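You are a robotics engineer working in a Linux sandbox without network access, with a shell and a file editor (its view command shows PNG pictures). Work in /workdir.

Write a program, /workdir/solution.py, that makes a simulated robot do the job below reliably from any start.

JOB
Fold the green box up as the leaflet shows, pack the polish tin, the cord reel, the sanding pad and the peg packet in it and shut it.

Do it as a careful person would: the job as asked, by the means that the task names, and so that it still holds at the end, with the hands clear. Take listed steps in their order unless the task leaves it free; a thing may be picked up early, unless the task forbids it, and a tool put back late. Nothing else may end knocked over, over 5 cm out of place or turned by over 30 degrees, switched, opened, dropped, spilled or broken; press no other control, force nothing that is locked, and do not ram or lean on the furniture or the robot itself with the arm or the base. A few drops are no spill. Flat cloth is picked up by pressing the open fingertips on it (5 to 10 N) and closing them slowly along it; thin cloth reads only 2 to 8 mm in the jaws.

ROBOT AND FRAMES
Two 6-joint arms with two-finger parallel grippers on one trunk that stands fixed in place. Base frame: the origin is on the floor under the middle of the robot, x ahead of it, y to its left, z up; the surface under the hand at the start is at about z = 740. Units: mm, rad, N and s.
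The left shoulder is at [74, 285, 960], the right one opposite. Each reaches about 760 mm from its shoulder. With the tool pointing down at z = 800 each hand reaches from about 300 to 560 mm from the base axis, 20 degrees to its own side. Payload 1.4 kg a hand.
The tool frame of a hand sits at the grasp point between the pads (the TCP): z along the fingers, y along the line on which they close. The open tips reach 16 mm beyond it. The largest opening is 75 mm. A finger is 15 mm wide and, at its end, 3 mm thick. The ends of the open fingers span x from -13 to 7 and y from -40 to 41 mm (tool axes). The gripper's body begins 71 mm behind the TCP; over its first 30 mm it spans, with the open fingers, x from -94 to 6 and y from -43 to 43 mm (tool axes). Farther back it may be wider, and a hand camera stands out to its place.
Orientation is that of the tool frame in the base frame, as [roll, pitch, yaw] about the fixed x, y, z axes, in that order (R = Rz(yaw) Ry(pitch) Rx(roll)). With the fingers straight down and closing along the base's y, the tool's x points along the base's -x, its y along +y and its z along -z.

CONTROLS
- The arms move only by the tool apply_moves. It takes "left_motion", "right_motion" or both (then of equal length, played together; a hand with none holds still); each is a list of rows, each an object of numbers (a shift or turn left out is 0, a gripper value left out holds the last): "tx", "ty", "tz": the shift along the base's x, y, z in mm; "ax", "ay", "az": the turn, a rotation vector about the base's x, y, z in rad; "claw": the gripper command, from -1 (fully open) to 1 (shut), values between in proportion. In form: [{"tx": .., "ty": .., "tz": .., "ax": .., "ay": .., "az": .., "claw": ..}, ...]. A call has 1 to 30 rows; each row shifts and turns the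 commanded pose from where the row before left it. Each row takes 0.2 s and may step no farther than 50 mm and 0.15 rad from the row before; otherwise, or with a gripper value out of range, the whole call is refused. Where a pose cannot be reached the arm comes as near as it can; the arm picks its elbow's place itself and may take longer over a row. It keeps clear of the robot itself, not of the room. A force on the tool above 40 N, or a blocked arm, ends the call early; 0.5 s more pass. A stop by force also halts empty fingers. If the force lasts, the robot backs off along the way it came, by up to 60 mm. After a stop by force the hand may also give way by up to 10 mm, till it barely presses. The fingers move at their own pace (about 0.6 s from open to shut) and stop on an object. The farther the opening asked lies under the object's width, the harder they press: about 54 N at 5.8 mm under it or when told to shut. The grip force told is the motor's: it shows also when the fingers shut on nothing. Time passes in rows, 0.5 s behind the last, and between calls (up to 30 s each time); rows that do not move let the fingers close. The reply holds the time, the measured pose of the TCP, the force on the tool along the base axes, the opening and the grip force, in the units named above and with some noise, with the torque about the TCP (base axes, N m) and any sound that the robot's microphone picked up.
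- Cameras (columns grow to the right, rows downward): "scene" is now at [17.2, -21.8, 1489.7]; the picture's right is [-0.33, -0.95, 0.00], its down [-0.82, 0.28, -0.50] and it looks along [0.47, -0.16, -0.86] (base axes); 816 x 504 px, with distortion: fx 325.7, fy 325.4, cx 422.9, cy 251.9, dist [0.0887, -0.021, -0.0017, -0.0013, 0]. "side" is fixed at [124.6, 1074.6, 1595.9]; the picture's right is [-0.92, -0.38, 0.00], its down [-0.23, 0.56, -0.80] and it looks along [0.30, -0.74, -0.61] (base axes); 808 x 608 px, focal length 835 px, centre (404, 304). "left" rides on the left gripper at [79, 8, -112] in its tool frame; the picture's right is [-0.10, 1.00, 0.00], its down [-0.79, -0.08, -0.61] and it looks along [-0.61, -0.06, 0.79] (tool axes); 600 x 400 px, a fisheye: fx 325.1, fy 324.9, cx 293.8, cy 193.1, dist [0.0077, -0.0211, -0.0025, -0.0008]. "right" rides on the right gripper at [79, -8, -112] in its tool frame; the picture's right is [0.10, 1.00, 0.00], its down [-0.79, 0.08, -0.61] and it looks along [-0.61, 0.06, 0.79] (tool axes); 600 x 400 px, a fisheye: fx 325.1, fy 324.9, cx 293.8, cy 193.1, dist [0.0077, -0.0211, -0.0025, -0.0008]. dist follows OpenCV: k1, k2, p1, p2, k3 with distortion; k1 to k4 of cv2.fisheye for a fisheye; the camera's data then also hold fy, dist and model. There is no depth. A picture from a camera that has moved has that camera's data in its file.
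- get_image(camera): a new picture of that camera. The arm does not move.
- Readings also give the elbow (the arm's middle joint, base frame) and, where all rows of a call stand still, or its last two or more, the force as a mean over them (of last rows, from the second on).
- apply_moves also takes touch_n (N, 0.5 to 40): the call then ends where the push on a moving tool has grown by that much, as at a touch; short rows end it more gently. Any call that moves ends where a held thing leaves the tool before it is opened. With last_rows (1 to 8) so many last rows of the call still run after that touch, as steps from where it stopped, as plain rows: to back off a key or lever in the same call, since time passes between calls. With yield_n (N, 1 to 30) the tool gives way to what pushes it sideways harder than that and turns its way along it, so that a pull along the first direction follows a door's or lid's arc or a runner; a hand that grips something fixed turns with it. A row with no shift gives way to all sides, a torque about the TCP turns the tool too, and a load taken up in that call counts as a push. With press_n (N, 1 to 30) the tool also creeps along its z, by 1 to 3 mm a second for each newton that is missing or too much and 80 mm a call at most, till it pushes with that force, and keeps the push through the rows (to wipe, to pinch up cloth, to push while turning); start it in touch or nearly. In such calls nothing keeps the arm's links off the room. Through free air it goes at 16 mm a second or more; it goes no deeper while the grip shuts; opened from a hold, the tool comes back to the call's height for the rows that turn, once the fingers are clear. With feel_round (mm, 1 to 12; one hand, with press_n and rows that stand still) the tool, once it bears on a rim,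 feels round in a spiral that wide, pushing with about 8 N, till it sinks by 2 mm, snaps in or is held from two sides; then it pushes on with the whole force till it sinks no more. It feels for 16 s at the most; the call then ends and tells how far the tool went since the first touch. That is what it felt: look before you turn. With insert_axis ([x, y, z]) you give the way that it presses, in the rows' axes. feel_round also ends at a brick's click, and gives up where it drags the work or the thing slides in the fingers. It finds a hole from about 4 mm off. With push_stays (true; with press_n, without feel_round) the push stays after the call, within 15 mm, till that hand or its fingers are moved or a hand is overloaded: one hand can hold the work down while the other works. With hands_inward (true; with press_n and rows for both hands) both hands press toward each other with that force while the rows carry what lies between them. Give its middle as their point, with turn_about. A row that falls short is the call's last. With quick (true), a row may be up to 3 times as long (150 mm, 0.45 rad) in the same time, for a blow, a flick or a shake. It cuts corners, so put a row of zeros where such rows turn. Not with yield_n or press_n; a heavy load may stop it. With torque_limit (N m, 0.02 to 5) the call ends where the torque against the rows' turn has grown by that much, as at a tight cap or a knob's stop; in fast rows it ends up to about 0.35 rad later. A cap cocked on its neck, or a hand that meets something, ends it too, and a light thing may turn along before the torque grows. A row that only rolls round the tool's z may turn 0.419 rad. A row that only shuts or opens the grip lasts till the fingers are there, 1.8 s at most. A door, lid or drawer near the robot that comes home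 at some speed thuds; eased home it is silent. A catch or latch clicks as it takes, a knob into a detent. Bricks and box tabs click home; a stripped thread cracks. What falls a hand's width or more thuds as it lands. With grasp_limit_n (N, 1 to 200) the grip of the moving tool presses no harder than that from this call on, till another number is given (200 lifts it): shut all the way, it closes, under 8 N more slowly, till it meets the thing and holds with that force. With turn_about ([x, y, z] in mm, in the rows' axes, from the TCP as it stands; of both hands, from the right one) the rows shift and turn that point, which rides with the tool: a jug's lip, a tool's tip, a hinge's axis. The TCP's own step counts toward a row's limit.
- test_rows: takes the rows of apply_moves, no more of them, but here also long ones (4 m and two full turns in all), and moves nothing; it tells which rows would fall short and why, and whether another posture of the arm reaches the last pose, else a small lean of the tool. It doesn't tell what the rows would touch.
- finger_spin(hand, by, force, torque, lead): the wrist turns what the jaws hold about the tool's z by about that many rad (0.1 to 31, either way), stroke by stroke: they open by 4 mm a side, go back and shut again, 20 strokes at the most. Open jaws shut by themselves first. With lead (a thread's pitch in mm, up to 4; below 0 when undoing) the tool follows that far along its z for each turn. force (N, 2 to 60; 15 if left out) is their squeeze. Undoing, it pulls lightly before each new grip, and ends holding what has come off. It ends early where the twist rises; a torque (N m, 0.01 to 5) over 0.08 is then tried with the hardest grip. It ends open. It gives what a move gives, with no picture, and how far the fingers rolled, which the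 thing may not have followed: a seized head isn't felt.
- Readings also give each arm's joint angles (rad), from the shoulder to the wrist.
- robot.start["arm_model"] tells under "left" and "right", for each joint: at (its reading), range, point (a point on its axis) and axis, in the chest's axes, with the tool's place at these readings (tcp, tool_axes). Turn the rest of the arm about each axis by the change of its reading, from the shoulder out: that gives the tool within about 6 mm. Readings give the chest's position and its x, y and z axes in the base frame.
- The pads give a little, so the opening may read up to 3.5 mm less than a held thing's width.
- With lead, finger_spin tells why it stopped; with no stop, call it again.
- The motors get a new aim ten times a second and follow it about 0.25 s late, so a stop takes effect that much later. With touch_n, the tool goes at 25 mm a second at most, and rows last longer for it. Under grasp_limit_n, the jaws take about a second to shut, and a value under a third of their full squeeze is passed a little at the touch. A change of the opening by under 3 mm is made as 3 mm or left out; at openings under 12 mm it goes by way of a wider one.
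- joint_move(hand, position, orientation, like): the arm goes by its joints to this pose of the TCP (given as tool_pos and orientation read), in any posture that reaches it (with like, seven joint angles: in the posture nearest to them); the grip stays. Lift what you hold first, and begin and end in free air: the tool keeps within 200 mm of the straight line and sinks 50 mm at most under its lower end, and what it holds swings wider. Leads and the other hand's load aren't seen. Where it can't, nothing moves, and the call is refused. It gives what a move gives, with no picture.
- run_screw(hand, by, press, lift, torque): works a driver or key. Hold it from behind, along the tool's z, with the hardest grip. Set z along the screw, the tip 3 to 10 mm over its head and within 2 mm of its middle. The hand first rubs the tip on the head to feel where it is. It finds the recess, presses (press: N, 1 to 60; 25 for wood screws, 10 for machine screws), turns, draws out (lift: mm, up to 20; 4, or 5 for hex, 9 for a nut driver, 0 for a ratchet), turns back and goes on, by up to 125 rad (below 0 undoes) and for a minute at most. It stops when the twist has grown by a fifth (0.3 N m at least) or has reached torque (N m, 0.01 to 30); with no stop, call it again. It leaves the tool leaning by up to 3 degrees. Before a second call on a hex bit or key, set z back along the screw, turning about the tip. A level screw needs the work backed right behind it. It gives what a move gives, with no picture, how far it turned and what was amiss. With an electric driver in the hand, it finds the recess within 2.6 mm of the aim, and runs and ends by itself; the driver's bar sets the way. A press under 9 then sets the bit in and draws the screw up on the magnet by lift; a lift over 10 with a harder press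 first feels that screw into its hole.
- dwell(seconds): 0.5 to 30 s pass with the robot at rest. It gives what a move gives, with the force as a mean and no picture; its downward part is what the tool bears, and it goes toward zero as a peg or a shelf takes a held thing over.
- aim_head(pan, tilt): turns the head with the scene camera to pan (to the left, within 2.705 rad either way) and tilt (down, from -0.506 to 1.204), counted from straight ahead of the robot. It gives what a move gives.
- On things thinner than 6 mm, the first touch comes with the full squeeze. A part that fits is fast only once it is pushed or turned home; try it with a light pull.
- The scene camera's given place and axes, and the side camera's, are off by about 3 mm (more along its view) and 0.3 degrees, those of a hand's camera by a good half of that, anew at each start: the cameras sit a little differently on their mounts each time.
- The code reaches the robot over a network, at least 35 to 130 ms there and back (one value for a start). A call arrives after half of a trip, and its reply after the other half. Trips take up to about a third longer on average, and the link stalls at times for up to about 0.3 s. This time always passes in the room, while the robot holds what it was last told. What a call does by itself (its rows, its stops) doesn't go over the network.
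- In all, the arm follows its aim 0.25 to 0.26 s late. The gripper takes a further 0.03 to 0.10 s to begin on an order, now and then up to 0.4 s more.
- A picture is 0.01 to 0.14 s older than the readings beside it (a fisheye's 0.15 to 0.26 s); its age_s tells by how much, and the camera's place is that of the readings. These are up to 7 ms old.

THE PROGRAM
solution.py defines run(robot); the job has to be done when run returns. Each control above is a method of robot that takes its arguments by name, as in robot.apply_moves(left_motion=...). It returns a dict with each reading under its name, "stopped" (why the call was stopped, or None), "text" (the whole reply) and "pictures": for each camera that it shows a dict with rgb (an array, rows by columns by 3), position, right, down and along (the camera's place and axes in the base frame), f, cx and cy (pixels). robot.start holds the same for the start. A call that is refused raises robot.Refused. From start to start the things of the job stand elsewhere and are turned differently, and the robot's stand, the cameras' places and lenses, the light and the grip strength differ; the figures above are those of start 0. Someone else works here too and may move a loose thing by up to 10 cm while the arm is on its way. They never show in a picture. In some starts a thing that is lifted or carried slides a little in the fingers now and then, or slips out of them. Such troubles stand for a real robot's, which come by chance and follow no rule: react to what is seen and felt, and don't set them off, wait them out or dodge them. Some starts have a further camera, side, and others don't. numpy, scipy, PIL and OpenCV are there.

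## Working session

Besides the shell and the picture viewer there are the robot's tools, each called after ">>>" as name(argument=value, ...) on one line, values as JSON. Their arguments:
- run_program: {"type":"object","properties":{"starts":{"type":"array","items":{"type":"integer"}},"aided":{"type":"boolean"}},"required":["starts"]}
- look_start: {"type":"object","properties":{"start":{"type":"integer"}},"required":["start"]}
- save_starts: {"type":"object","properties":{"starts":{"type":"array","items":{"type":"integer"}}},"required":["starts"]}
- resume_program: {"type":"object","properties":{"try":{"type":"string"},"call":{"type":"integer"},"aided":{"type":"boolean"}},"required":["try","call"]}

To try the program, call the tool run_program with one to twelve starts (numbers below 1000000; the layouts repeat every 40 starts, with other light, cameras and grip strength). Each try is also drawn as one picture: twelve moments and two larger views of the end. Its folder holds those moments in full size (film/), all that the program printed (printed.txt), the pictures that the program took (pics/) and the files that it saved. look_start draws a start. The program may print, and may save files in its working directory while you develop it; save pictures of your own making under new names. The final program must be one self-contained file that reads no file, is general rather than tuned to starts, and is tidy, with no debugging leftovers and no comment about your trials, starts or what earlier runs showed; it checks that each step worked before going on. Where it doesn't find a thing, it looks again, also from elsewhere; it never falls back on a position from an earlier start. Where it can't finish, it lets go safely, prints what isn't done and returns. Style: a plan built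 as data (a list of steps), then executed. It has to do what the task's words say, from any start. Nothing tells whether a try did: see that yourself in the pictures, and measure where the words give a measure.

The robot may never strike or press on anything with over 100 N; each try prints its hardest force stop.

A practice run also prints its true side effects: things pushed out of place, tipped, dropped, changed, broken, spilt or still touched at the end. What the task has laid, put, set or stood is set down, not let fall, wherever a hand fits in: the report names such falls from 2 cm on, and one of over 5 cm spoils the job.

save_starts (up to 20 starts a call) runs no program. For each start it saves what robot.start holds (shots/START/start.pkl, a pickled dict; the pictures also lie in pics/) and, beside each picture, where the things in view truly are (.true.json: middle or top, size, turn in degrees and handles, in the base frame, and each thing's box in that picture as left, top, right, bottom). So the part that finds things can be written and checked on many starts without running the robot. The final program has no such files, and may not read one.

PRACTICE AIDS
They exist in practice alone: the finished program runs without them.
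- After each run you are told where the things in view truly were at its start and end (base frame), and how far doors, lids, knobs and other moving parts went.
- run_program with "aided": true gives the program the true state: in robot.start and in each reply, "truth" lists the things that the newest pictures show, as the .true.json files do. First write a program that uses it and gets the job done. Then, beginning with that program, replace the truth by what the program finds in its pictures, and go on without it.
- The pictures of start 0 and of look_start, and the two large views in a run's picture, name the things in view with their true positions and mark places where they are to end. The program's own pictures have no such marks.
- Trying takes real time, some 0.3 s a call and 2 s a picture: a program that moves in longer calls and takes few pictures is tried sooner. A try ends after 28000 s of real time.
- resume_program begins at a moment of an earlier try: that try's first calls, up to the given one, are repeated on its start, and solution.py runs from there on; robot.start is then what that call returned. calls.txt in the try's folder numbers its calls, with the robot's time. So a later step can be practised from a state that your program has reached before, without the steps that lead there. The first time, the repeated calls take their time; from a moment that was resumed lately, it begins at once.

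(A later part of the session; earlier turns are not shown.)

```bash
cd /workdir; cat src/p4.py
```

```text
# ---------------------------------------------------------------- getting ready

def survey(rig):
    """Find the blank, the bench's edge and what else stands there."""
    rig.park(*HANDS)
    for pan, tilt in ((0, 1.0), (0.4, 0.9), (-0.4, 0.9)):
        rig.call('aim_head', pan=pan, tilt=tilt)
        view = rig.look('scene')
        fits = [rig.follow([view], search_box(view, rig.box, np.arange(start, start + 180, 6))[1]) for start in (-90, 90)]
        box, share = max(fits, key=lambda fit: fit[1])
        if share > 0.6:
            rig.box, rig.colours['scene'] = box.but({'yaw': wrap(box['yaw'])}), list(bench_colours(view, box))
            rig.go(RIGHT, Key(BENCH, (310, -130, 190), lean(0, 10), 75), step=45)
            rig.bench = Bench([view, rig.look('scene')], rig.colour('scene'), box)
            return
    raise Trouble('the blank is not found')


def viewpoints(rig, hand, count):
    """Postures, as unlike each other as can be, in which a hand's camera has a good view of the blank."""
    arm, chance, found = rig.arms[hand], np.random.default_rng(len(rig.sightings)), []
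    for u, v, far, toward, tilt, spin in chance.uniform((-60, -120, 170, -180, 0, -110), (60, 260, 340, 180, 40, 110), (2500, 6)):
        R = lean(toward, tilt, spin)
        along = R @ arm.mount[:3, 2]
        key = Key(np.eye(4), at(rig.box.frame, (u, v, 0)) - far * along + R @ (TIP - arm.mount[:3, 3]), R, 75)
        wrist = at(key.pose, (-44, 0, -166))
        if along[2] < -0.6 and 70 < key.p[2] - TABLE < 150 and min(key.p[0], wrist[0]) > 250 and \
                wrist[1] * np.sign(SHOULDER[hand][1]) > -130 and rig.fits(hand, key, 12):
            found.append((arm.joints(key.pose), key))
    chosen = found[:1]
    while len(chosen) < min(count, len(found)):
        chosen.append(max(found, key=lambda view: min(norm(view[0] - q) for q, _ in chosen)))
    return [key for _, key in sorted(chosen, key=lambda view: view[0][5])]


def calibrate(rig, count):
    """Learn the errors of the arms and the head by looking at the flat blank, whose shape is known."""
    rig.park(*HANDS)
    rig.track()
    known, views = len(rig.sightings), [('scene', rig.look('scene'))]
    rig.placements.append(rig.box)
    rig.sight(*views[0])
    for hand in HANDS:
        for key in viewpoints(rig, hand, count):
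            if rig.allowed(hand, key):
                rig.go(hand, key, key.but(rows=2), step=40)
                views.append((hand, rig.look(hand)))
                rough = sum(sighting[0] == hand for sighting in rig.sightings) < 4
                if rig.sight(*views[-1], rough) and rough:
                    rig.adjust()
        rig.park(hand)
    for _ in range(2):
        rig.box = rig.placements[-1] = rig.adjust()
        del rig.sightings[known:]
        for view in views:
            rig.sight(*view)
    box = rig.adjust()
    rig.track()
    if norm(apart(rig.box.frame, box.frame)) > 6:
        del rig.sightings[known:]
        raise Trouble('the blank has moved')
    if min(sum(sighting[0] == hand for sighting in rig.sightings) for hand in HANDS) < count * 0.6 - 0.4 * rig.retry:
        raise Trouble('too few views of the blank')


# ---------------------------------------------------------------- moving the box

WORK_Y, SUPPORT = 10, 95
SUPPORT_FOR = {NEAR: SUPPORT, FAR: 62}
INWARD = {LEFT: -90, RIGHT: 90}
HEEL = (5, 0, 16)


def work_x(rig, support=SUPPORT):
    """Where the box is best worked on, with at least so much bench before its middle."""
    edge = rig.bench.edge(WORK_Y)
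    return max(np.clip(edge + 155, 378, 385), edge + support, 394 * (support > SUPPORT))


def route(rig, x, y=WORK_Y):
    """Places by which the box can be slid to its work place, clear of what stands there and safely on the bench."""
    box, middle = rig.box, vec(0, 60, 0)
    X, Y = np.meshgrid(np.arange(200, 661, 15.), np.arange(-100, 501, 15.), indexing='ij')
    grid = np.stack([X, Y, 0 * X], -1)
    rim = box.but({'x': 0, 'y': 0, 'yaw': 0}).place(RIM_PANEL, RIM_POINT)[::8] - middle
    ends = at(box.frame, middle), at(flat(x, y), middle)
    options = []
    for turn in (-wrap(box['yaw']), -wrap(box['yaw']) + 360 * np.sign(wrap(box['yaw']))):
        count = int(max(abs(turn) / 10, norm((ends[1] - ends[0])[:2]) / 25)) + 1
        cost, totals = norm((grid - ends[0])[..., :2], axis=-1) ** 2, []
        for t in np.linspace(0, 1, count + 1)[1:]:
            points = grid[:, :, None] + rim @ rz(box['yaw'] + t * turn).T
            faults = (25 - rig.bench.clearance(points).min(-1), np.minimum(rig.bench.edge(Y) + 85, x - 5) - X, 130 - points[..., 0].min(-1))
            totals.append(cost)
            cost = minimum_filter(cost, 5) + sum(np.maximum(fault, 0) ** 2 for fault in faults) + 30 + \
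                norm((grid - ends[0] - t * (ends[1] - ends[0]))[..., :2], axis=-1) ** 2 / 100
        spots = [ends[1]]
        for total in totals[:0:-1]:
            near = np.abs(grid - spots[-1])[..., :2].max(-1) < 38
            spots.append(grid[near][total[near].argmin()])
        yaws = box['yaw'] + turn * np.linspace(0, 1, count + 1)[1:]
        frames = [BENCH @ flat(*spot[:2], yaw) @ flat(*-middle[:2]) for spot, yaw in zip(spots[::-1], yaws)]
        options.append((cost[norm((grid - ends[1])[..., :2], axis=-1) < 12].min(), [box.frame] + frames))
    return min(options, key=lambda option: option[0])[1]


def facing(hand, tilt):
    """The turn of a hand that reaches in from its own side."""
    return lean(INWARD[hand], tilt, INWARD[hand])


class Grip:
    """A way for a hand to stand astride a standing side, near its crease."""

    def __init__(self, hand, su, v, spin=None, tilt=30):
        spin = INWARD[hand] if spin is None else spin
        self.hand, self.su, self.v, self.R = hand, su, v, lean(spin, tilt, spin)

    def key(self, frame, opening=3, angle=90, push=0, **more):
        point = (self.su * (86.5 + 8 * cos(angle)), self.v, HALF + 8 * sin(angle))
        return Key(frame, point, ry(self.su * (90 - angle)) @ self.R, opening, (0, 0, -push), HEEL, grip=opening <= 3, **more)

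    def take(self, rig):
        frame = rig.box.frame
        rig.hover(self.hand, self.key(frame, 58), 100)
        rig.go(self.hand, self.key(frame, 58), self.key(frame, 16, rows=4), self.key(frame, rows=5), grasp_limit_n=200)
        if not 1 < rig.opening(self.hand) < 5:
            raise Trouble('the side is not in the fingers')


def standing(rig):
    return [su for su in SIDE if rig.box[SIDE[su]] > 35]


def choose_grip(rig, frames):
    """The grip that can follow the route farthest, and the part of the route that it can follow."""
    def ease(grip, frame):
        key = grip.key(frame)
        if key.p[0] < 255 or not rig.fits(grip.hand, key) or not rig.fits(grip.hand, key.over(100)):
            return 0
        return min(room(rig.arms[grip.hand].joints(key.pose)), 30)

    choices = []
    for way in product(HANDS, standing(rig), (-35, 35), (-90, 90), (30, 8)):
        grip = Grip(*way)
        eases = list(takewhile(bool, (ease(grip, frame) for frame in frames)))
        if len(eases) > 1:
            choices.append((len(eases) + min(eases) / 40 + 0.1 * (grip.hand == LEFT), grip, frames[:len(eases)]))
    for _, grip, part in sorted(choices, key=lambda choice: -choice[0]):
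        rig.park(*[hand for hand in HANDS if hand != grip.hand])
        if rig.allowed(grip.hand, grip.key(part[0]).over(100), *map(grip.key, part[::3] + part[-1:]), grip.key(part[-1]).over(100)):
            return grip, part
    raise OutOfReach('the box is out of reach')


def tow(rig, frames):
    """Take the box by a standing side and bring it along its route, as far as one hand can follow."""
    grip, frames = choose_grip(rig, frames)
    grip.take(rig)
    bias = rig.servo(grip.hand, [grip.key(frame, rows=2) for frame in frames], mask=LEVEL, step=14)
    end, opened = frames[-1], grip.key(frames[-1], 50, rows=5)
    rig.go(grip.hand, opened.but(bias), opened.over(100))
    rig.expect({'x': end[0, 3], 'y': end[1, 3], 'yaw': np.degrees(np.arctan2(end[1, 0], end[0, 0]))})


def place_box(rig, support=SUPPORT, y=WORK_Y):
    """Bring the box to where both hands can work on it, aiming off by what the last tow has missed."""
    def placed(slack):
        return -14 - slack < x - rig.box['x'] < 5 + slack and abs(rig.box['y'] - y) < 20 + slack and \
            abs(wrap(rig.box['yaw'])) < 7 + slack / 3

    x, beyond = work_x(rig, support), 2
    for slack in (0, 0, 0, 1, 3, 5, 7, 9):
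        if placed(slack):
            return
        try:
            tow(rig, route(rig, x + beyond, y))
        except OutOfReach:
            if rig.last[LEFT].grip or rig.last[RIGHT].grip or not placed(9):
                raise
            return
        rig.park(*HANDS)
        rig.track()
        if abs(rig.box['y'] - y) < 30 and abs(wrap(rig.box['yaw'])) < 10:
            beyond = np.clip(beyond + 0.8 * (x - rig.box['x'] + 3), -20, 20)
    raise Trouble('the box will not go to its place')


def slide(rig, hand, start, shift, force):
    """Press the fingertips on something and draw it along."""
    down = vec(0, 0, -force)
    push = down + 0.45 * force * shift / norm(shift)
    rig.hover(hand, start, 95)
    rig.go(hand, start.but(vec(0, 0, 12)), start.but(push=down, rows=4), start.but(push=push, rows=2),
           start.but(shift, push=push), start.but(shift, push=down, rows=3), step=12)
    rig.lift(hand)


def nudge_blank(rig):
    """Slide the flat blank toward where the left hand can raise a side."""
    shift = vec(work_x(rig, 163) - rig.box['x'], 0.3 * (170 - rig.box['y']), 0) * 1.3
    for tilt, (u, v) in product((10, 30), ((0, 60), (-60, 60), (60, 60))):
        start = Key(rig.box.frame, (u, v, 3), rz(-rig.box['yaw']) @ lean(0, tilt), 0)
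        if rig.fits(LEFT, start) and rig.fits(LEFT, start.but(shift)):
            slide(rig, LEFT, start, shift, 8)
            rig.expect({'x': rig.box['x'] + 0.7 * shift[0], 'y': rig.box['y'] + 0.7 * shift[1]})
            rig.park(LEFT)
            rig.track()
            return
    raise Trouble('the blank is out of reach')


# ---------------------------------------------------------------- moving the things

GRASP = (0, 0, 13)


def in_box(rig, place):
    return np.abs(at(inv(rig.box.frame), (*place[:2], TABLE))[:2]).max() < 72 and rig.box['front wall'] > 80


def find_things(rig):
    """Bring the places of the things up to date; missing ones are looked for by the hand's camera too."""
    rig.park(*HANDS)
    view = rig.look('scene')
    places = {name: rig.spot(name, 'scene', view, (140, 840), (-600, 500)) for name in THINGS}
    for x, y in [(rig.box['x'] - 30, rig.box['y'] - 30), *product((300, 480), (-420, -220))]:
        missing = [name for name, place in places.items() if place is None]
        key = Key(BENCH, (x, y, 140), lean(0, 10 if x < 400 else 25), 75)
        if missing and rig.fits(RIGHT, key):
            rig.go(RIGHT, key, key.but(rows=2), step=40)
            view = rig.look(RIGHT)
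            places.update({name: rig.spot(name, RIGHT, view, (x - 120, x + 360), (y - 220, y + 220)) for name in missing})
    rig.things = {name: place for name, place in places.items() if place is not None}


def outline_gap(points, name, place):
    """How near some points come to a thing."""
    hull = footprint(name, *place)[:, :2].astype(np.float32)
    return -max(cv2.pointPolygonTest(hull, (float(x), float(y)), True) for x, y, *_ in points)


def fingers_free(rig, name, key):
    """Whether the open fingers come down clear of the other things and of the box's standing parts."""
    points = at(key.pose, [(x, side * (key.opening / 2 + y), 8) for x in (-22, -5, 10) for side in (-1, 1) for y in (0, 8)])
    rim = rig.box.place(RIM_PANEL, RIM_POINT)
    return (norm(points[:, None, :2] - rim[rim[:, 2] > TABLE + 10, :2], axis=-1) > 6).all() and \
        all(outline_gap(points, other, place) > 5 for other, place in rig.things.items() if other != name)


def find_grasp(rig, name, goals, tilts):
    """Keys to take a thing where it stands and to set it down at the first goal (a frame) that can be served.

    An oblong thing may be taken somewhat askew: it turns straight as the fingers shut.
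    """
    x, y, yaw = rig.things[name]
    for askew, tilt, opening in product((0, 15, -15, 30, -30), tilts, (75, THINGS[name][1] + 16)):
        if opening < 75 and askew or is_round(name) and askew not in (0, 15):
            continue
        for spin in sorted(askew + (np.arange(-120, 121, 30) if is_round(name) else wrap(yaw, 180) + vec(-180, 0, 180)), key=abs):
            take = Key(BENCH, (x, y, 7 + 2 * HALF * in_box(rig, (x, y))), lean(spin, tilt, spin), opening, tip=GRASP)
            if rig.fits(RIGHT, take) and rig.fits(RIGHT, take.over(75)) and fingers_free(rig, name, take):
                leaves = (Key(goal, (0, 0, 7), lean(0, tilt), tip=GRASP) for goal in goals)
                leave = next((key for key in leaves if rig.fits(RIGHT, key) and rig.fits(RIGHT, key.over(85))), None)
                if leave and rig.allowed(RIGHT, take.over(75), take.but(vec(-8, 0, 0)), take.over(75), leave.over(85), leave):
                    return take, leave
    return None


def close_in(rig, name, goals, tilts):
    """Bring the open hand over a thing and check its place with the hand's camera; gives the grasp, if there is one."""
    for _ in range(5):
        grasp = find_grasp(rig, name, goals, tilts)
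        if not grasp:
            return None
        (take, leave), (x, y, yaw) = grasp, rig.things[name]
        rig.hover(RIGHT, take.back(60), 75 + 20 * (rig.retry % 3))
        rig.wait(0.5)
        place = rig.spot(name, RIGHT, rig.look(RIGHT), (x - 130, x + 130), (y - 130, y + 130))
        if place is None:
            break
        shift, turn = vec(*place[:2] - (x, y), 0), 0 if is_round(name) else wrap(place[2] - yaw, 180)
        rig.things[name] = vec(*place[:2], yaw + turn)
        if norm(shift) < 15 and abs(turn) < 18:
            return take.but(shift, R=rz(turn) @ take.R), leave
    raise Trouble(f'the {name} is not where it was')


def carry(rig, name, grasp, height):
    """Take the thing that lies under the hand and set it down."""
    (take, leave), width = grasp, THINGS[name][1]
    rig.go(RIGHT, take.over(65), take.over(35), take.but(rows=3))
    miss = rig.miss(RIGHT, take)
    if miss[2] < -7:
        rig.go(RIGHT, take.over(75))
        raise Trouble(f'the fingers do not get down beside the {name}')
    if norm(miss[:2]) > 2:
        rig.go(RIGHT, take.but(np.clip(0.9 * LEVEL @ miss, -6, 6), rows=3))
    rig.go(RIGHT, rig.last[RIGHT].but(grip=True, rows=6), grasp_limit_n=20)
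    if not width - 8 < rig.opening(RIGHT) < width + 4:
        raise Trouble(f'the {name} is not in the fingers')
    leave = leave.but(grip=True)
    rig.go(RIGHT, take.over(height, grip=True), leave.over(height), retries=0)
    rig.sync(RIGHT)
    rig.go(RIGHT, leave.but(vec(0, 0, 10)), leave.but(push=vec(0, 0, -1.5), rows=3), retries=0)
    rig.go(RIGHT, leave.but(grip=False, opening=rig.opening(RIGHT) + 11, rows=4), leave.over(110, grip=False))


def draw_nearer(rig, name):
    """Slide a thing that cannot be grasped where it stands, with the fingertips hooked over its far edge."""
    x, y, yaw = rig.things[name]
    away = vec(x, y) - SHOULDER[RIGHT][:2]
    toward, length = np.degrees(np.arctan2(away[1], away[0])), np.clip(norm(away) - 510, 60, 150)
    for turn, tilt, share in product((0, 25, -25, 50, -50, 90, -90), (40, 50, 60, 66), (1, 0.6)):
        way = vec(cos(toward + turn), sin(toward + turn), 0)
        rim = max(d for d in range(45) if outline_gap([vec(x, y, 0) + d * way], name, (x, y, yaw)) < 0)
        start = Key(BENCH, vec(x, y, 12) + (rim + 16) * way, lean(toward, tilt, toward - 90), 0)
        shift = -share * (length + 16) * way
        track = vec(x, y, 0) + np.linspace(0, 1, 6)[1:, None] * shift
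        free = all(outline_gap(track, other, place) > 40 for other, place in rig.things.items() if other != name)
        keys = [start.over(95), start, start.but(shift), start.but(shift).over(110)]
        if free and box_gap(track, [rig.box.frame]) > 35 and all(rig.fits(RIGHT, key, 4) for key in keys) and rig.allowed(RIGHT, *keys):
            return slide(rig, RIGHT, start, shift, 3)
    raise Trouble(f'the {name} is out of reach')


def box_gap(points, frames):
    """How near some points come to the flat blank at any of these places."""
    rim = np.concatenate([at(frame, RIM_POINT[::4]) for frame in frames])
    return norm(np.asarray(points)[:, None, :2] - rim[:, :2], axis=-1).min()


def in_the_way(rig, points, frames):
    """Whether some points lie where the box is to pass, or where the hands work round it."""
    x, y = np.asarray(points).T[:2]
    return box_gap(points, frames) < 30 or \
        ((x > work_x(rig) - 175) & (x < work_x(rig, 157) + 175) & (y > WORK_Y - 255)).any()


def set_aside(rig, name, frames):
    """Move a thing to a free spot out of the way, where it can be taken well."""
    x, y, _ = rig.things[name]
    spots = [(sx, sy) for sx in range(340, 620, 15) for sy in range(-470, -100, 15)
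             if sx > rig.bench.edge(sy) + 55 and rig.bench.clearance((sx, sy)) > 75
             and all(outline_gap([(sx, sy)], other, place) > 58 for other, place in rig.things.items() if other != name)
             and not in_the_way(rig, footprint(name, sx, sy, 0, 15), frames)]
    spots.sort(key=lambda spot: np.hypot(spot[0] - x, 0.5 * (spot[1] - y)) + abs(spot[0] - 440)
               + 10 * max(0, 65 - rig.bench.clearance(spot, sure=True)))
    grasp = close_in(rig, name, [BENCH @ flat(*spot) for spot in spots], (10, 22, 0, -15, 33, 42))
    if grasp:
        carry(rig, name, grasp, 45)
    else:
        draw_nearer(rig, name)


def clear_way(rig):
    """Set the things aside that lie where the box is to be worked on."""
    frames = route(rig, work_x(rig) + 2)
    for _ in range(10):
        find_things(rig)
        names = [name for name, place in rig.things.items() if in_the_way(rig, footprint(name, *place), frames)]
        if not names:
            return
        set_aside(rig, min(names, key=lambda name: norm(rig.things[name][:2] - SHOULDER[RIGHT][:2])), frames)
    raise Trouble('the things are still in the way')
```

```bash
cd /workdir; cat src/p5.py
```

```text
# ---------------------------------------------------------------- ways of folding

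class Crease:
    """Keys in the plane square to a crease: x runs from the crease over the panel that stays, and z up."""

    def __init__(self, box, u, v, yaw, spin, pitch=0):
        self.place, self.spin, self.pitch = flat(u, v, yaw), wrap(spin - yaw), pitch
        self.follow(box)

    def follow(self, box):
        self.frame = box.frame @ self.place
        self.plane = self.frame[:3, :3] @ np.diag([1., 0, 1]) @ self.frame[:3, :3].T

    def key(self, point, tilt, opening, finger=1, push=(0, 0), pitch=0, toe=0, **more):
        """A key for the fingertip that is the farther along x (finger 1) or the other (-1); tilt points the hand along x."""
        R = lean(0, tilt, self.spin + toe * np.sign(self.spin)) @ ry(-self.pitch - pitch)
        more.setdefault('tip', (-3, finger * np.sign(R[0, 1]) * opening / 2, 16))
        return Key(self.frame, (point[0], 0, point[1]), R, opening, (push[0], 0, push[1]), **more)

    def peg(self, outer, inner, **more):
        """A key that puts the two fingertips at two points."""
        dx, dz = np.subtract(inner, outer)
        return self.key(outer, np.degrees(np.arctan2(dz, dx)), np.hypot(dx, dz), -1, **more)

    def suit(self, rig, hand, inset):
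        """Lean the hand along the crease as little as lets it raise a flap there; gives the keys that ask most of the arm."""
        def hardest(pitch):
            self.pitch = pitch
            return [self.key((x, z), -roll, opening, push=(0, -press)) for x, z, roll, opening, press in
                    ((inset, 100, 0, 75, 0), (inset, 3, 24, 75, 20), (inset, 3, 0, 75, 22), (0, 4, 30, 3, 8))]

        return hardest(max((5, 10, 16, 22, 28), key=lambda pitch: rig.ease(hand, *hardest(pitch)) - 0.3 * pitch))

    def centre_on(self, rig, hand):
        """Shift the plane's origin to the card that the hand has pinched."""
        x, y, _ = at(inv(self.frame) @ rig.tool(hand), TIP)
        self.frame = self.frame @ flat(x, y)


def stand_by(rig, *hands):
    """Take hands to the ends of the box, from where their cameras see it."""
    for hand in hands:
        rig.lift(hand)
        spin = 0.85 * INWARD[hand]
        key = Key(BENCH, (rig.box['x'] - 40, rig.box['y'] + (390 if hand == LEFT else -310), 130), lean(spin, 10, spin), 75)
        if norm(key.p - rig.last[hand].p) > 15:
            rig.go(hand, key, key.but(rows=2), step=40)


def inspect(rig, *scans):
    stand_by(rig, *HANDS)
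    rig.track(*HANDS, scans=scans)


def hold_down(rig, hand, v):
    """Pin the box to the bench with the fingertips."""
    key = Key(rig.box.frame, (0, v, 3), facing(hand, 35), 20, tip=HEEL)
    rig.hover(hand, key, 85)
    rig.go(hand, key.over(10), key.but(rows=2), key.but(push=vec(0, 0, -15), rows=3))


def hold_side(rig, hand, su, angle, v):
    """Pinch a standing side, hold it at an angle and press it on the bench; gives the keys that let it go."""
    grip, frame = Grip(hand, su, v), rig.box.frame
    grip.take(rig)
    rig.go(hand, grip.key(frame, push=15, rows=3), grip.key(frame, 3, angle, 15, rows=4))
    return [grip.key(frame, push=15, rows=2), grip.key(frame, rows=3), grip.key(frame, 40, rows=4), grip.key(frame, 40).back(120)]


def pinch_up(rig, hand, name, crease, length, inset, top=25):
    """Raise a flat flap: one fingertip pins the card inside the crease, the other works the flap up from its edge.

    By turns the hand rolls up with the edge caught on the finger's low corner, which gives the flap a set,
    and rocks while the fingers shut. Both drag the blank a little, so it is looked at anew each time.
    """
    def key(roll, opening, press, side=0, x=inset, toe=7, **more):
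        return crease.key((x, 3), -roll, opening, push=(side, -press), toe=toe, **more)

    def land(roll, toe):
        low = key(roll, wide, 0, toe=toe, rows=2)
        rig.go(hand, low.over(40), low.over(8), low, key(roll, wide, load, toe=toe, rows=4), retries=0)

    def prise():
        land(dip, 7)
        rolls = [key(roll, wide - 10 - 0.15 * roll, load - roll / 9, rows=2, grip=True) for roll in (*np.linspace(0.5, top, 4)[1:], top)]
        rig.go(hand, key(dip, wide - 3, load, 3, rows=3, grip=True), key(0.5, wide - 9, load, 3, rows=6, grip=True), *rolls,
               rolls[-1].but(grip=False, opening=wide, rows=1), key(top, wide, 6, rows=2), grasp_limit_n=16, retries=0)

    def rock(squeeze, turns):
        land(-2, 0)
        rig.go(hand, key(-2, wide - 9, load, 3, toe=0, rows=5, grip=True), grasp_limit_n=squeeze, retries=0)
        spans = [rig.opening(hand)]
        while spans[-1] > inset + 7 and (len(spans) <= turns or spans[-4] - spans[-1] > 5) and \
                rig.miss(hand, key(-2, spans[-1], 0, toe=0)) @ crease.frame[:3, 0] < inset + 3:
            rig.go(hand, key(-2, spans[-1] - 4, load, 2, toe=0, pitch=13 * (-1) ** len(spans), rows=4, grip=True), retries=0)
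            spans.append(rig.opening(hand))
        for press, pitch in ((12, 0), (5, 10), (5, -10)):
            if 4.5 < rig.opening(hand) < inset + 14:
                rig.go(hand, key(0, 3, press + 2, x=0, toe=0, pitch=pitch, rows=6, grip=True),
                       key(0, 3, press - 2, x=0, toe=0, rows=3, grip=True), grasp_limit_n=22, retries=0)

    wide, load, origin = min(75, length + inset + 8), 19, rig.box.frame
    crease.suit(rig, hand, inset)
    for turn in range(8):
        dip = (-2.8, -2, -3.5)[(rig.retry + turn // 2) % 3]
        rig.hover(hand, key(dip, wide, 0), 75)
        try:
            rock(min(12.5 + 0.7 * (turn + rig.retry), 18), 6 + 2 * (turn > 1)) if turn % 2 else prise()
        except Stopped:
            load = max(load - 1.5, 14.5)
        span = rig.opening(hand)
        if 1.2 < span < 14:
            return crease.centre_on(rig, hand)
        loose = rig.last[hand].but(grip=False, opening=min(span + 12, wide), push=vec(0, 0, -5), rows=3)
        rig.go(hand, loose, loose.over(25, rows=2), key(0, wide, 0).over(100), key(0, wide, 0).over(100, rows=3), grasp_limit_n=200)
        rig.track(hand, scans=[{name: (0, 70)}])
        crease.follow(rig.box)
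        x, y, _ = at(crease.frame, (inset - wide - 4, 0, 0))
        if turn and (norm((rig.box.frame - origin)[:2, 3]) > 15 or x < rig.bench.edge(y)):
            break
    raise Trouble('the flap has not come up')


def break_crease(rig, hand, crease, roll):
    """Bend a pinched flap beyond upright, so that it keeps standing."""
    rig.go(hand, crease.key((0, 3), 0, 14, push=(0, -8), rows=4), crease.key((0, 3), 0, 2.8, push=(0, -8), rows=4, grip=True), grasp_limit_n=200)
    rig.go(hand, crease.key((0, 4), -roll, 2.8, push=(0, -8), rows=6, grip=True))
    rig.wait(3)
    rig.go(hand, crease.key((0, 4), 0, 2.8, push=(0, -5), rows=4, grip=True))


def raise_flap(rig, name, place, length, inset):
    """Make a flap stand up on its own; place gives its crease, as for Crease."""
    def angle():
        crease = Crease(rig.box, *place)
        rig.go(LEFT, crease.suit(rig, LEFT, inset)[0].but(rows=3), step=40)
        rig.track(LEFT, scans=[{name: (0, 100)}] if rig.retry or rig.box[name] else [])
        return rig.box[name]

    rig.park(RIGHT)
    if angle() < 54:
        crease = Crease(rig.box, *place)
        pinch_up(rig, LEFT, name, crease, length, inset)
        break_crease(rig, LEFT, crease, 30)
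        rig.go(LEFT, crease.key((0, 3), 0, 40, push=(0, -3), rows=4), crease.key((0, 75), 0, 40))
        rig.expect({name: 65})
        if angle() < 35:
            raise Trouble(f'the {name} is not up')


def sweep(rig, hand, crease, tilt, radius, rest, top, presses=(), brace=0):
    """Push a standing flap far over with the shut fingers, since it springs back by over a third."""
    def key(angle, force=0, off=4.5, **more):
        normal = vec(sin(angle), cos(angle))
        point = vec(-radius * cos(angle), HALF + radius * sin(angle)) - off * normal
        return crease.key((point[0], max(point[1], 7)), brace * ramp(angle, 70, 130), 0, push=force * normal, pitch=tilt, **more)

    def spring(angle):
        return max(0, 220 * np.radians(angle - max(60, 0.58 * angle)) / radius)

    def reached():
        x, _, z = at(inv(crease.frame) @ rig.tool(hand), TIP)
        return np.degrees(np.arctan2(z - HALF, -x) + 4.5 / np.hypot(x, z))

    rest = min(rest, 66)
    start = crease.key((-(radius + 10) * cos(rest) - 18, (radius + 10) * sin(rest) - 9), 0, 0, pitch=tilt)
    rig.hover(hand, start, 95)
    rig.go(hand, start)
    angle, bias = 90, rig.servo(hand, [key(90, 3)], mask=crease.plane, gain=1, step=8)
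    for _ in range(7):
        *angles, angle = np.linspace(angle, min(reached() + 24, top), 5)[1:]
        bias = rig.servo(hand, [key(a, spring(a)) for a in (*angles, angle)], bias, passes=1, mask=crease.plane, gain=1, step=8)
        if reached() > top - 9:
            break
    for angle, force in presses:
        pressing = key(angle, force, rows=4).but(bias * (1, 1, 0))
        with suppress(Stopped):
            rig.go(hand, pressing, pressing, step=8, retries=0)
    rig.wait(3)
    rig.go(hand, *[key(a, 0.4 * spring(a)) for a in np.linspace(angle - 8, 58, 6)], key(58).over(95), step=12)


def swing_ear(rig, hand, name, su, sv, top):
    """Push an ear of a held side in, far enough that it springs back to square."""
    def key(angle, off=7, force=0):
        T = rig.box.but({SIDE[su]: 86, name: angle}).panels()[name]
        point = at(inv(rig.box.frame) @ T, (su * 103.5, sv * 123.3, -off))
        return Key(rig.box.frame, point, facing(hand, 35), 0).but(push=T[:3, 2] * (force, force, 0))

    reached, bias = max(-80, min(rig.box[name] - 36, 60)), 0
    rig.hover(hand, key(reached), 100)
    rig.go(hand, key(reached))
    for angle in (a for a in (40, 100, top - 20, top) if a > reached):
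        keys = [key(a, force=1.5) for a in np.linspace(reached, angle, 6)[1:]]
        bias, reached = rig.servo(hand, keys, bias, passes=1 + (angle == top), step=10), angle
    rig.wait(4)
    rig.go(hand, key(120), key(95, 9), key(75, 12), key(75, 12).over(100), step=15)


# ---------------------------------------------------------------- the leaflet's steps

def side_crease(su, v, spin):
    return su * 86.5, v, 90 + 90 * su, spin


def side_to_raise(rig, pitch):
    """The flat side that the left hand can best raise where the blank lies now, leaning no more than given, and its crease."""
    choices = []
    for su, v, spin in product([su for su in SIDE if su not in standing(rig)], (40, 0, -40), (-90, 90)):
        crease, (x, y, _) = Crease(rig.box, *side_crease(su, v, spin)), at(rig.box.frame, (su * 148, v, 0))
        keys = crease.suit(rig, LEFT, 20)
        ease = rig.ease(LEFT, *keys)
        if ease > 3 and crease.pitch <= pitch and x > rig.bench.edge(y) and all(rig.fits(LEFT, key, 0) for key in keys):
            choices.append((0.3 * crease.pitch - ease + 4 * su + 0.02 * v * np.sign(spin), su, side_crease(su, v, spin), keys))
    choices.sort(key=lambda choice: choice[0])
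    return next(((su, place) for _, su, place, keys in choices if rig.allowed(LEFT, *keys, margin=8)), (None, None))


def raise_sides(rig, count):
    """Raise so many of the sides: the first where the blank lies, so that the box can be towed by it."""
    for y, pitch in ((0, 10), (70, 16), (130, 16), (180, 22), (180, 28))[rig.retry % 3:]:
        if len(standing(rig)) < count:
            if standing(rig):
                place_box(rig, 157 if FAR in standing(rig) else SUPPORT_FOR[FAR], WORK_Y + y)
            rig.park(RIGHT)
            su, place = side_to_raise(rig, pitch if standing(rig) else pitch + 12)
            if place:
                raise_flap(rig, SIDE[su], place, 48, 20)
            elif not standing(rig):
                nudge_blank(rig)
    if len(standing(rig)) < count:
        raise Trouble('a side is out of reach')


def set_side(rig, su):
    name, ears = SIDE[su], (FRONT_EAR[su], BACK_EAR[su])
    if rig.retry:
        inspect(rig, {name: (0, 105)})
        raise_sides(rig, 2)
    for harder in (0, 3):
        place_box(rig, SUPPORT_FOR[su])
        hold_down(rig, LEFT, 58)
        rig.track(RIGHT)
        sweep(rig, RIGHT, Crease(rig.box, *side_crease(su, -28, INWARD[RIGHT])), 30, 36, rig.box[name], 132,
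              ((142, 10), (150, 16), (155, 22 + harder)), 18 * (su == FAR))
        rig.expect({name: 94, **dict.fromkeys(ears, -42)})
        inspect(rig, {name: (60, 105)}, *[{ear: (-60, 10)} for ear in ears])
        if rig.box[name] > 86:
            return
    raise Trouble(f'the {name} does not stay upright')


def fold_ear(rig, su, sv):
    name, top, least = (BACK_EAR[su], 165, 88) if sv > 0 else (FRONT_EAR[su], 154, 76)
    hand, holder = (LEFT, RIGHT) if sv > 0 else (RIGHT, LEFT)
    for further in (0, 6):
        place_box(rig, SUPPORT_FOR[su])
        release = hold_side(rig, holder, su, 85, -55 if sv > 0 else 35)
        rig.track(hand)
        swing_ear(rig, hand, name, su, sv, top + further)
        stand_by(rig, hand)
        rig.go(holder, *release)
        rig.expect({SIDE[su]: 90, name: least + 8})
        inspect(rig, {name: (-60, 115)})
        if abs(rig.box[name]) < 15:
            # In line with its side, an ear cannot be told from the edge of the flat wall beside it.
            inspect(rig, {name: (15, 115)})
        if rig.box[name] > least:
            return
    raise Trouble(f'the {name} does not stay in')


def raise_front(rig):
    """Crease the inner wall, and draw the front wall up by it."""
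    def key(angle, roll, force=0):
        x, z = 48.1 * vec(-cos(angle), sin(angle)) + 6.8 * vec(-cos(angle + 10), sin(angle + 10))
        return front.key((x + HALF, z + 3.4), -roll, 2.8, push=(force * sin(angle), force * cos(angle)), rows=3, grip=True)

    if rig.box['front wall'] < 18:
        place_box(rig)
        inner = Crease(rig.box, 0, -141.4, 90, 0)
        pinch_up(rig, RIGHT, 'inner wall', inner, 47, 21, 29)
        break_crease(rig, RIGHT, inner, 35)
        rig.expect({'inner wall': 84, 'wall top': 6})
        rig.track(LEFT)
        release = hold_side(rig, LEFT, NEAR, 90, 35)
        rig.track()
        front = Crease(rig.box, 0, -86.5, 90, 0)
        rig.go(RIGHT, key(20, 0, 3), key(40, 5, 3), key(60, 12, 3), key(75, 18, 3))
        rig.wait(2)
        rig.go(RIGHT, key(60, 12), key(40, 8), front.key((-26, 39), -8, 30, rows=3), front.key((-16, 105), -8, 30))
        stand_by(rig, RIGHT)
        rig.go(LEFT, *release)
        rig.expect({'front wall': 36, 'inner wall': 56})
        inspect(rig, {'front wall': (0, 70)}, {'inner wall': (0, 90)})
    if rig.box['front wall'] < 18 or rig.box['inner wall'] < 30:
        raise Trouble('the front wall is not up')


def roll_front(rig):
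    """Stand the front wall against the ears and roll the inner wall over them, with the fingers as a peg."""
    place_box(rig)
    release = hold_side(rig, LEFT, NEAR, 90, 35)
    rig.track(RIGHT)
    front = Crease(rig.box, 5, -86.5, 90, 0)
    across = np.eye(3) - np.outer(front.frame[:3, 0], front.frame[:3, 0])
    rig.hover(RIGHT, front.key((-95, 20), 55, 46, -1), 100)
    rig.go(RIGHT, front.key((-85, 20), 55, 46, -1), front.key((-45, 24), 55, 46, -1))
    bias = rig.servo(RIGHT, [front.key((-1, 30), 55, 46, -1, (5, 0))], mask=across, step=8)
    for height, inner, push, pitch in ((30, (30, 56), (5, -3), 5), (28, (32, 42), (4, -4), 12),
                                       (24, (28, 30), (3, -4), 20), (22, (19, 22), (2, -4), 28)):
        bias = rig.servo(RIGHT, [front.peg((-1, height), inner, push=push, pitch=pitch)], bias, mask=across, limit=10, step=8)
    rig.go(RIGHT, front.key((-1, 20), 0, 9, -1, (0, -8), 28, rows=5, grip=True), grasp_limit_n=20)
    front.centre_on(rig, RIGHT)
    if rig.opening(RIGHT) > 14:
        rig.go(RIGHT, *[front.key((0, 20), 0, 10, pitch=pitch, tip=TIP, rows=4, grip=True) for pitch in (28, 28, 18, 28, 18, 28)], grasp_limit_n=200)
    rig.go(RIGHT, front.key((0, 20), 0, 10, push=(0, -4), pitch=28, tip=TIP, rows=3, grip=True))
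    rig.go(LEFT, *release)
    rig.expect({'front wall': 91, 'wall top': 57, 'inner wall': 122, FRONT_EAR[NEAR]: 90, FRONT_EAR[FAR]: 90})
    if not 6 < rig.opening(RIGHT) < 24:
        raise Trouble('the inner wall has not rolled over')
    return front


def lock_front(rig):
    """With the fingertips on the floor as a stop for the inner wall, press on the wall's top till the tabs click."""
    def stop(v, z, push=(0, 0, 0), **more):
        return Key(rig.box.frame, (-25, v, z), lean(-90, 46), 9, push, **more)

    def press(x, tilt):
        def key(z, force=0, rows=4):
            return front.key((x, z), tilt, 0, push=(0.1 * force, -force), rows=rows)

        bias = rig.servo(RIGHT, [key(62)], passes=1, mask=LEVEL, gain=1)
        rig.go(RIGHT, key(60, rows=2).but(bias), key(54, 6).but(bias))
        if rig.miss(RIGHT, key(54))[2] < 10.5:
            rig.go(RIGHT, *[key(z, force).but(bias) for z, force in ((53, 12), (52, 20), (51, 27), (51, 27))])
        rig.go(RIGHT, key(54, rows=5).but(bias), key(62))

    front, heard = roll_front(rig), len(rig.sounds)
    rig.track()
    rig.go(LEFT, stop(110, 120), stop(40, 90), stop(-52, 25), step=30)
    rig.sync(LEFT)
    rig.go(LEFT, stop(-63, 16), stop(-72, 16, (0, -3, 0), rows=4), stop(-72, 8, (0, -3, -4), rows=3), stop(-72, 8, (0, -3, -15), rows=3))
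    front.centre_on(rig, RIGHT)
    rig.go(RIGHT, *[front.key((0, z), 0, 28, pitch=28, tip=TIP, rows=rows) for z, rows in ((20, 4), (70, 1))], grasp_limit_n=200)
    front.spin -= 55
    rig.hover(RIGHT, front.key((2, 72), 4, 0), 72)
    for x, opening in ((2, 14), (3, 18), (1, 22), (2, 26)):
        if len(rig.sounds) < heard + 2:
            rig.go(LEFT, rig.last[LEFT].but(opening=opening))
            press(x, 4)
    rig.go(RIGHT, front.key((-15, 90), 6, 0))
    rig.go(LEFT, stop(-66, 12, rows=4), stop(-40, 40), stop(0, 100))
    if len(rig.sounds) < heard + 2:
        rig.expect({'front wall': 52, 'wall top': 35, 'inner wall': 71})
        raise Trouble('the tabs have not clicked')
    stand_by(rig, LEFT)
    rig.hover(RIGHT, front.key((3, 70), -8, 0), 70)
    press(3, -8)
    rig.expect({'front wall': 90, 'wall top': 90, 'inner wall': 90})
    inspect(rig, {'front wall': (30, 95)})
    if rig.box['front wall'] < 80:
        raise Trouble('the front wall does not stay upright')


def wing_crease(su, v):
    return su * 82, v, 90 + 90 * su, INWARD[LEFT]


def raise_lid_flap(rig, name, place):
    if rig.box[name] < 35:
        place_box(rig, 146 if name == WING[NEAR] else SUPPORT)
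    raise_flap(rig, name, place, 40, 24)


def set_wing(rig, su):
    name = WING[su]
    for top in (168, 174):
        place_box(rig)
        hold_down(rig, RIGHT, 152)
        rig.track(LEFT)
        sweep(rig, LEFT, Crease(rig.box, *wing_crease(su, 250)), 25, 30, rig.box[name], top)
        rig.expect({name: 95})
        inspect(rig, {name: (60, 115)})
        if rig.box[name] > 87:
            return
    raise Trouble(f'the {name} does not stay upright')


# ---------------------------------------------------------------- packing and shutting

PLACES = {'cord reel': (41, -32), 'sanding pad': (33, 40), 'peg packet': (-28, -34), 'polish tin': (-38, 38)}


def misplaced(rig, name):
    """Whether a thing lies so far off its place that it would hinder its neighbours or the lid's wings."""
    x, y, yaw = rig.things[name]
    u, v = at(inv(rig.box.frame), (x, y, TABLE))[:2] - PLACES[name]
    return abs(u) > 7 or abs(v) > 11 or not is_round(name) and abs(wrap(yaw - rig.box['yaw'], 180)) > 14


def pack(rig, name):
    """Set a thing down in its place in the box; take it anew if it has come to lie there in any other way."""
    carried = 0
    for _ in range(6):
        rig.park(*HANDS)
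        rig.track()
        find_things(rig)
        if name not in rig.things:
            raise Trouble(f'the {name} is not found')
        if carried and not misplaced(rig, name):
            return
        grasp = close_in(rig, name, [rig.box.frame @ pose(np.eye(3), (*PLACES[name], 2 * HALF))], (20, 26, 15))
        if carried and not misplaced(rig, name) or in_box(rig, rig.things[name]) and (carried > 1 or not grasp):
            return
        if grasp:
            carry(rig, name, grasp, 72)
            carried += 1
        else:
            set_aside(rig, name, [rig.box.frame])
    raise Trouble(f'the {name} cannot be taken')


def on_lid(wall, lid, length, off=0):
    """A point of the lid in the back crease's plane, for the slopes of the back wall and the lid."""
    return vec(-48 * cos(wall) - length * cos(lid) - off * sin(lid), HALF + 48 * sin(wall) + length * sin(lid) - off * cos(lid))


def find_lid(rig, *hands):
    """Look how the back wall and the lid stand; gives where the lid ends, in the back crease's plane."""
    stand_by(rig, *hands)
    rig.track(*HANDS, scans=[{'back wall': (0, 90), 'lid': (0, 95)}, {'tuck': (20, 100)}])
    return on_lid(rig.box['back wall'], rig.box['back wall'] + rig.box['lid'], 163)


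def raise_lid(rig, end):
    """Draw the lid and the back wall up by the tuck, so that a hand can get behind them."""
    def key(angle, tilt, opening=3, depth=8, dx=0, **more):
        point = (on_lid(angle, angle, 163) if angle else end) + depth * vec(sin(tilt), cos(tilt)) + (dx, 0)
        return back.key(point, -tilt, opening, tip=(3, 0, 16), **more)

    back = Crease(rig.box, 15, 86.5, -90, 0, 38)
    rig.hover(LEFT, key(0, 0, 44, dx=-8), 90 + end[1])
    rig.go(LEFT, key(0, 0, 44, dx=-6), key(0, 0, 14, dx=-2, rows=3), key(0, 0, rows=5, grip=True), grasp_limit_n=200)
    if not 1 < rig.opening(LEFT) < 5:
        raise Trouble('the tuck is not in the fingers')
    angles = [angle for angle in (10, 20, 30, 40, 50, 60, 70, 78) if 211 * sin(angle) > end[1]]
    rig.go(LEFT, *[key(angle, max(0, 0.88 * angle - 30), grip=True) for angle in angles], step=15)
    rig.wait(2)
    rig.go(LEFT, key(65, 30, grip=True), key(55, 22, grip=True), key(45, 15, grip=True), key(45, 15, 40, rows=4), key(45, 15, 40, 60), step=15)
    rig.go(LEFT, back.key((-250, 230), 0, 60))
    rig.expect({'back wall': 24})


def push_lid_over(rig):
    """From behind, push the back wall upright and the lid over the box; gives the means to hold the lid at a slope."""
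    def key(wall, lid, length, tilt, opening, force, **more):
        return back.key(on_lid(wall, lid, length, 3), tilt, opening, push=(force * sin(lid), force * cos(lid)), **more)

    def peg(slope):
        """One fingertip keeps the back wall upright while the other bears on the lid."""
        return back.peg((-4, 32), on_lid(90, slope, 55, 1.5), push=(spring * sin(slope), spring * cos(slope)), rows=3)

    back, spring = Crease(rig.box, 0, 86.5, -90, 0), np.clip(2.5 - rig.box['lid'] / 27, 0.5, 2.5)
    rig.go(LEFT, back.key((-280, 120), 58, 0, pitch=25), back.key((-255, 42), 58, 0, pitch=25), step=30)
    rig.sync(LEFT)
    rig.go(LEFT, back.key((-170, 42), 58, 0))
    slopes = ((38, 40), (45, 50), (61, 65), (68, 75), (78, 85), (85, 95))
    rig.go(LEFT, *[key(wall, lid, 145, 58, 0, 0.5) for wall, lid in slopes], step=15)
    rig.go(LEFT, key(88, 95, 90, 55, 0, 1), key(90, 95, 55, 55, 0, 1.5), key(90, 95, 55, 55, 60, 1.5, rows=5), step=15)
    rig.go(LEFT, *[key(90, lid, 55, 55, 60, spring, rows=3) for lid in (110, 125)], peg(138), step=8)
    return peg


def tuck_in(rig, peg):
    """Bring the lid to where its tuck hangs just over the front wall, then press the tuck back and down behind that."""
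    def key(x, z, push=(0, 0), opening=30, rows=3):
        return back.key((x, z), -58, opening, push=push, rows=rows)

    slope, back = 152 - 3 * min(rig.retry, 3), Crease(rig.box, 0, 86.5, -90, 0)
    rig.go(LEFT, peg(slope - 6), peg(slope), step=8)
    rig.expect({'back wall': 91, 'lid': 65})
    rig.go(RIGHT, back.key((190, 25), -50, 0), key(225, 70, rows=1))
    for _ in range(6):
        rig.go(RIGHT, key(215, 135, rows=1))
        rig.track(RIGHT, scans=[{'lid': (40, 95)}, {'tuck': (20, 100)}])
        back, excess = Crease(rig.box, 0, 86.5, -90, 0), rig.box['back wall'] + rig.box['lid'] - 155
        if abs(excess) > 4:
            slope -= np.clip(excess, -6, 8)
            rig.go(LEFT, peg(slope))
            continue
        edge = on_lid(90, 155 + excess, 163)
        rig.go(RIGHT, key(*edge + (39, 5), opening=36))
        rig.sync(RIGHT)
        rig.go(RIGHT, key(*edge + (22, -15), opening=36), key(*edge + (15, -22), (-2, -1), 36),
               key(157, edge[1] - 34, (-5, -1)), key(159, 70, (-5, -1)), step=8)
        if rig.miss(RIGHT, rig.last[RIGHT])[2] > -9:
            rig.go(RIGHT, key(160.5, 56, (-5, -1)), key(160, 56, (-3, -3), 23, 4), key(161, 56, (-2, -4), 16, 4), step=8)
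            # The hand turns upright about the fingertip on the lid, which so cannot rise again.
            return rig.go(RIGHT, *[back.key((x, z), tilt, opening, -1, (0, -2), rows=4)
                                   for x, z, tilt, opening in ((151, 68, -42, 16), (150, 68, -25, 18), (148, 66, -3, 22))])
        rig.go(RIGHT, key(175, 100))
    raise Trouble('the tuck will not go in')


def press_lid(rig, height):
    """From a height, press the lid's front edge down till it lies flush; gives whether it has gone down."""
    def flush(z, force=0):
        return back.key((169.5, z), -3, 22, push=(0, -force), rows=4)

    back = Crease(rig.box, 0, 86.5, -90, 0)
    bias = rig.servo(RIGHT, [flush(height)], mask=LEVEL, limit=8)
    rig.go(RIGHT, flush(62, 2).but(bias), flush(58, 5).but(bias), step=8)
    if rig.miss(RIGHT, flush(51))[2] > -20:
        rig.go(RIGHT, flush(53, 6).but(bias), flush(51, 12).but(bias), step=8)
        rig.wait(2)
    down = rig.miss(RIGHT, flush(51))[2] > -9
    rig.go(RIGHT, flush(53 if down else 80).but(bias), flush(120))
    return down


def shut_lid(rig):
    end = find_lid(rig, *HANDS) if rig.retry else on_lid(0, 0, 163)
    if end[0] > 150:
        down = press_lid(rig, 110)
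    else:
        back = Crease(rig.box, 0, 86.5, -90, 0)
        rig.hover(RIGHT, back.key((200, 25), -50, 0), 80)
        rig.go(RIGHT, back.key((190, 25), -50, 0), back.key((176, 25), -50, 0, rows=3))
        for _ in range(2):
            if end[1] < 62:
                raise_lid(rig, end)
                end = find_lid(rig, LEFT)
        if end[1] < 62:
            raise Trouble('the lid does not stay up')
        tuck_in(rig, push_lid_over(rig))
        down = press_lid(rig, 64)
        hold = rig.last[LEFT].but(push=np.zeros(3), rows=1)
        rig.go(LEFT, *[hold.but(back.frame[:3, :3] @ step) for step in ((-20, 0, 20), (-50, 0, 70))])
    rig.expect({'back wall': 88, 'lid': 92, 'tuck': 88} if down else {'back wall': 48, 'lid': 48})
    length, height = find_lid(rig, *HANDS)
    if not down or length < 150 or height > 66:
        raise Trouble('the lid is not shut')
```

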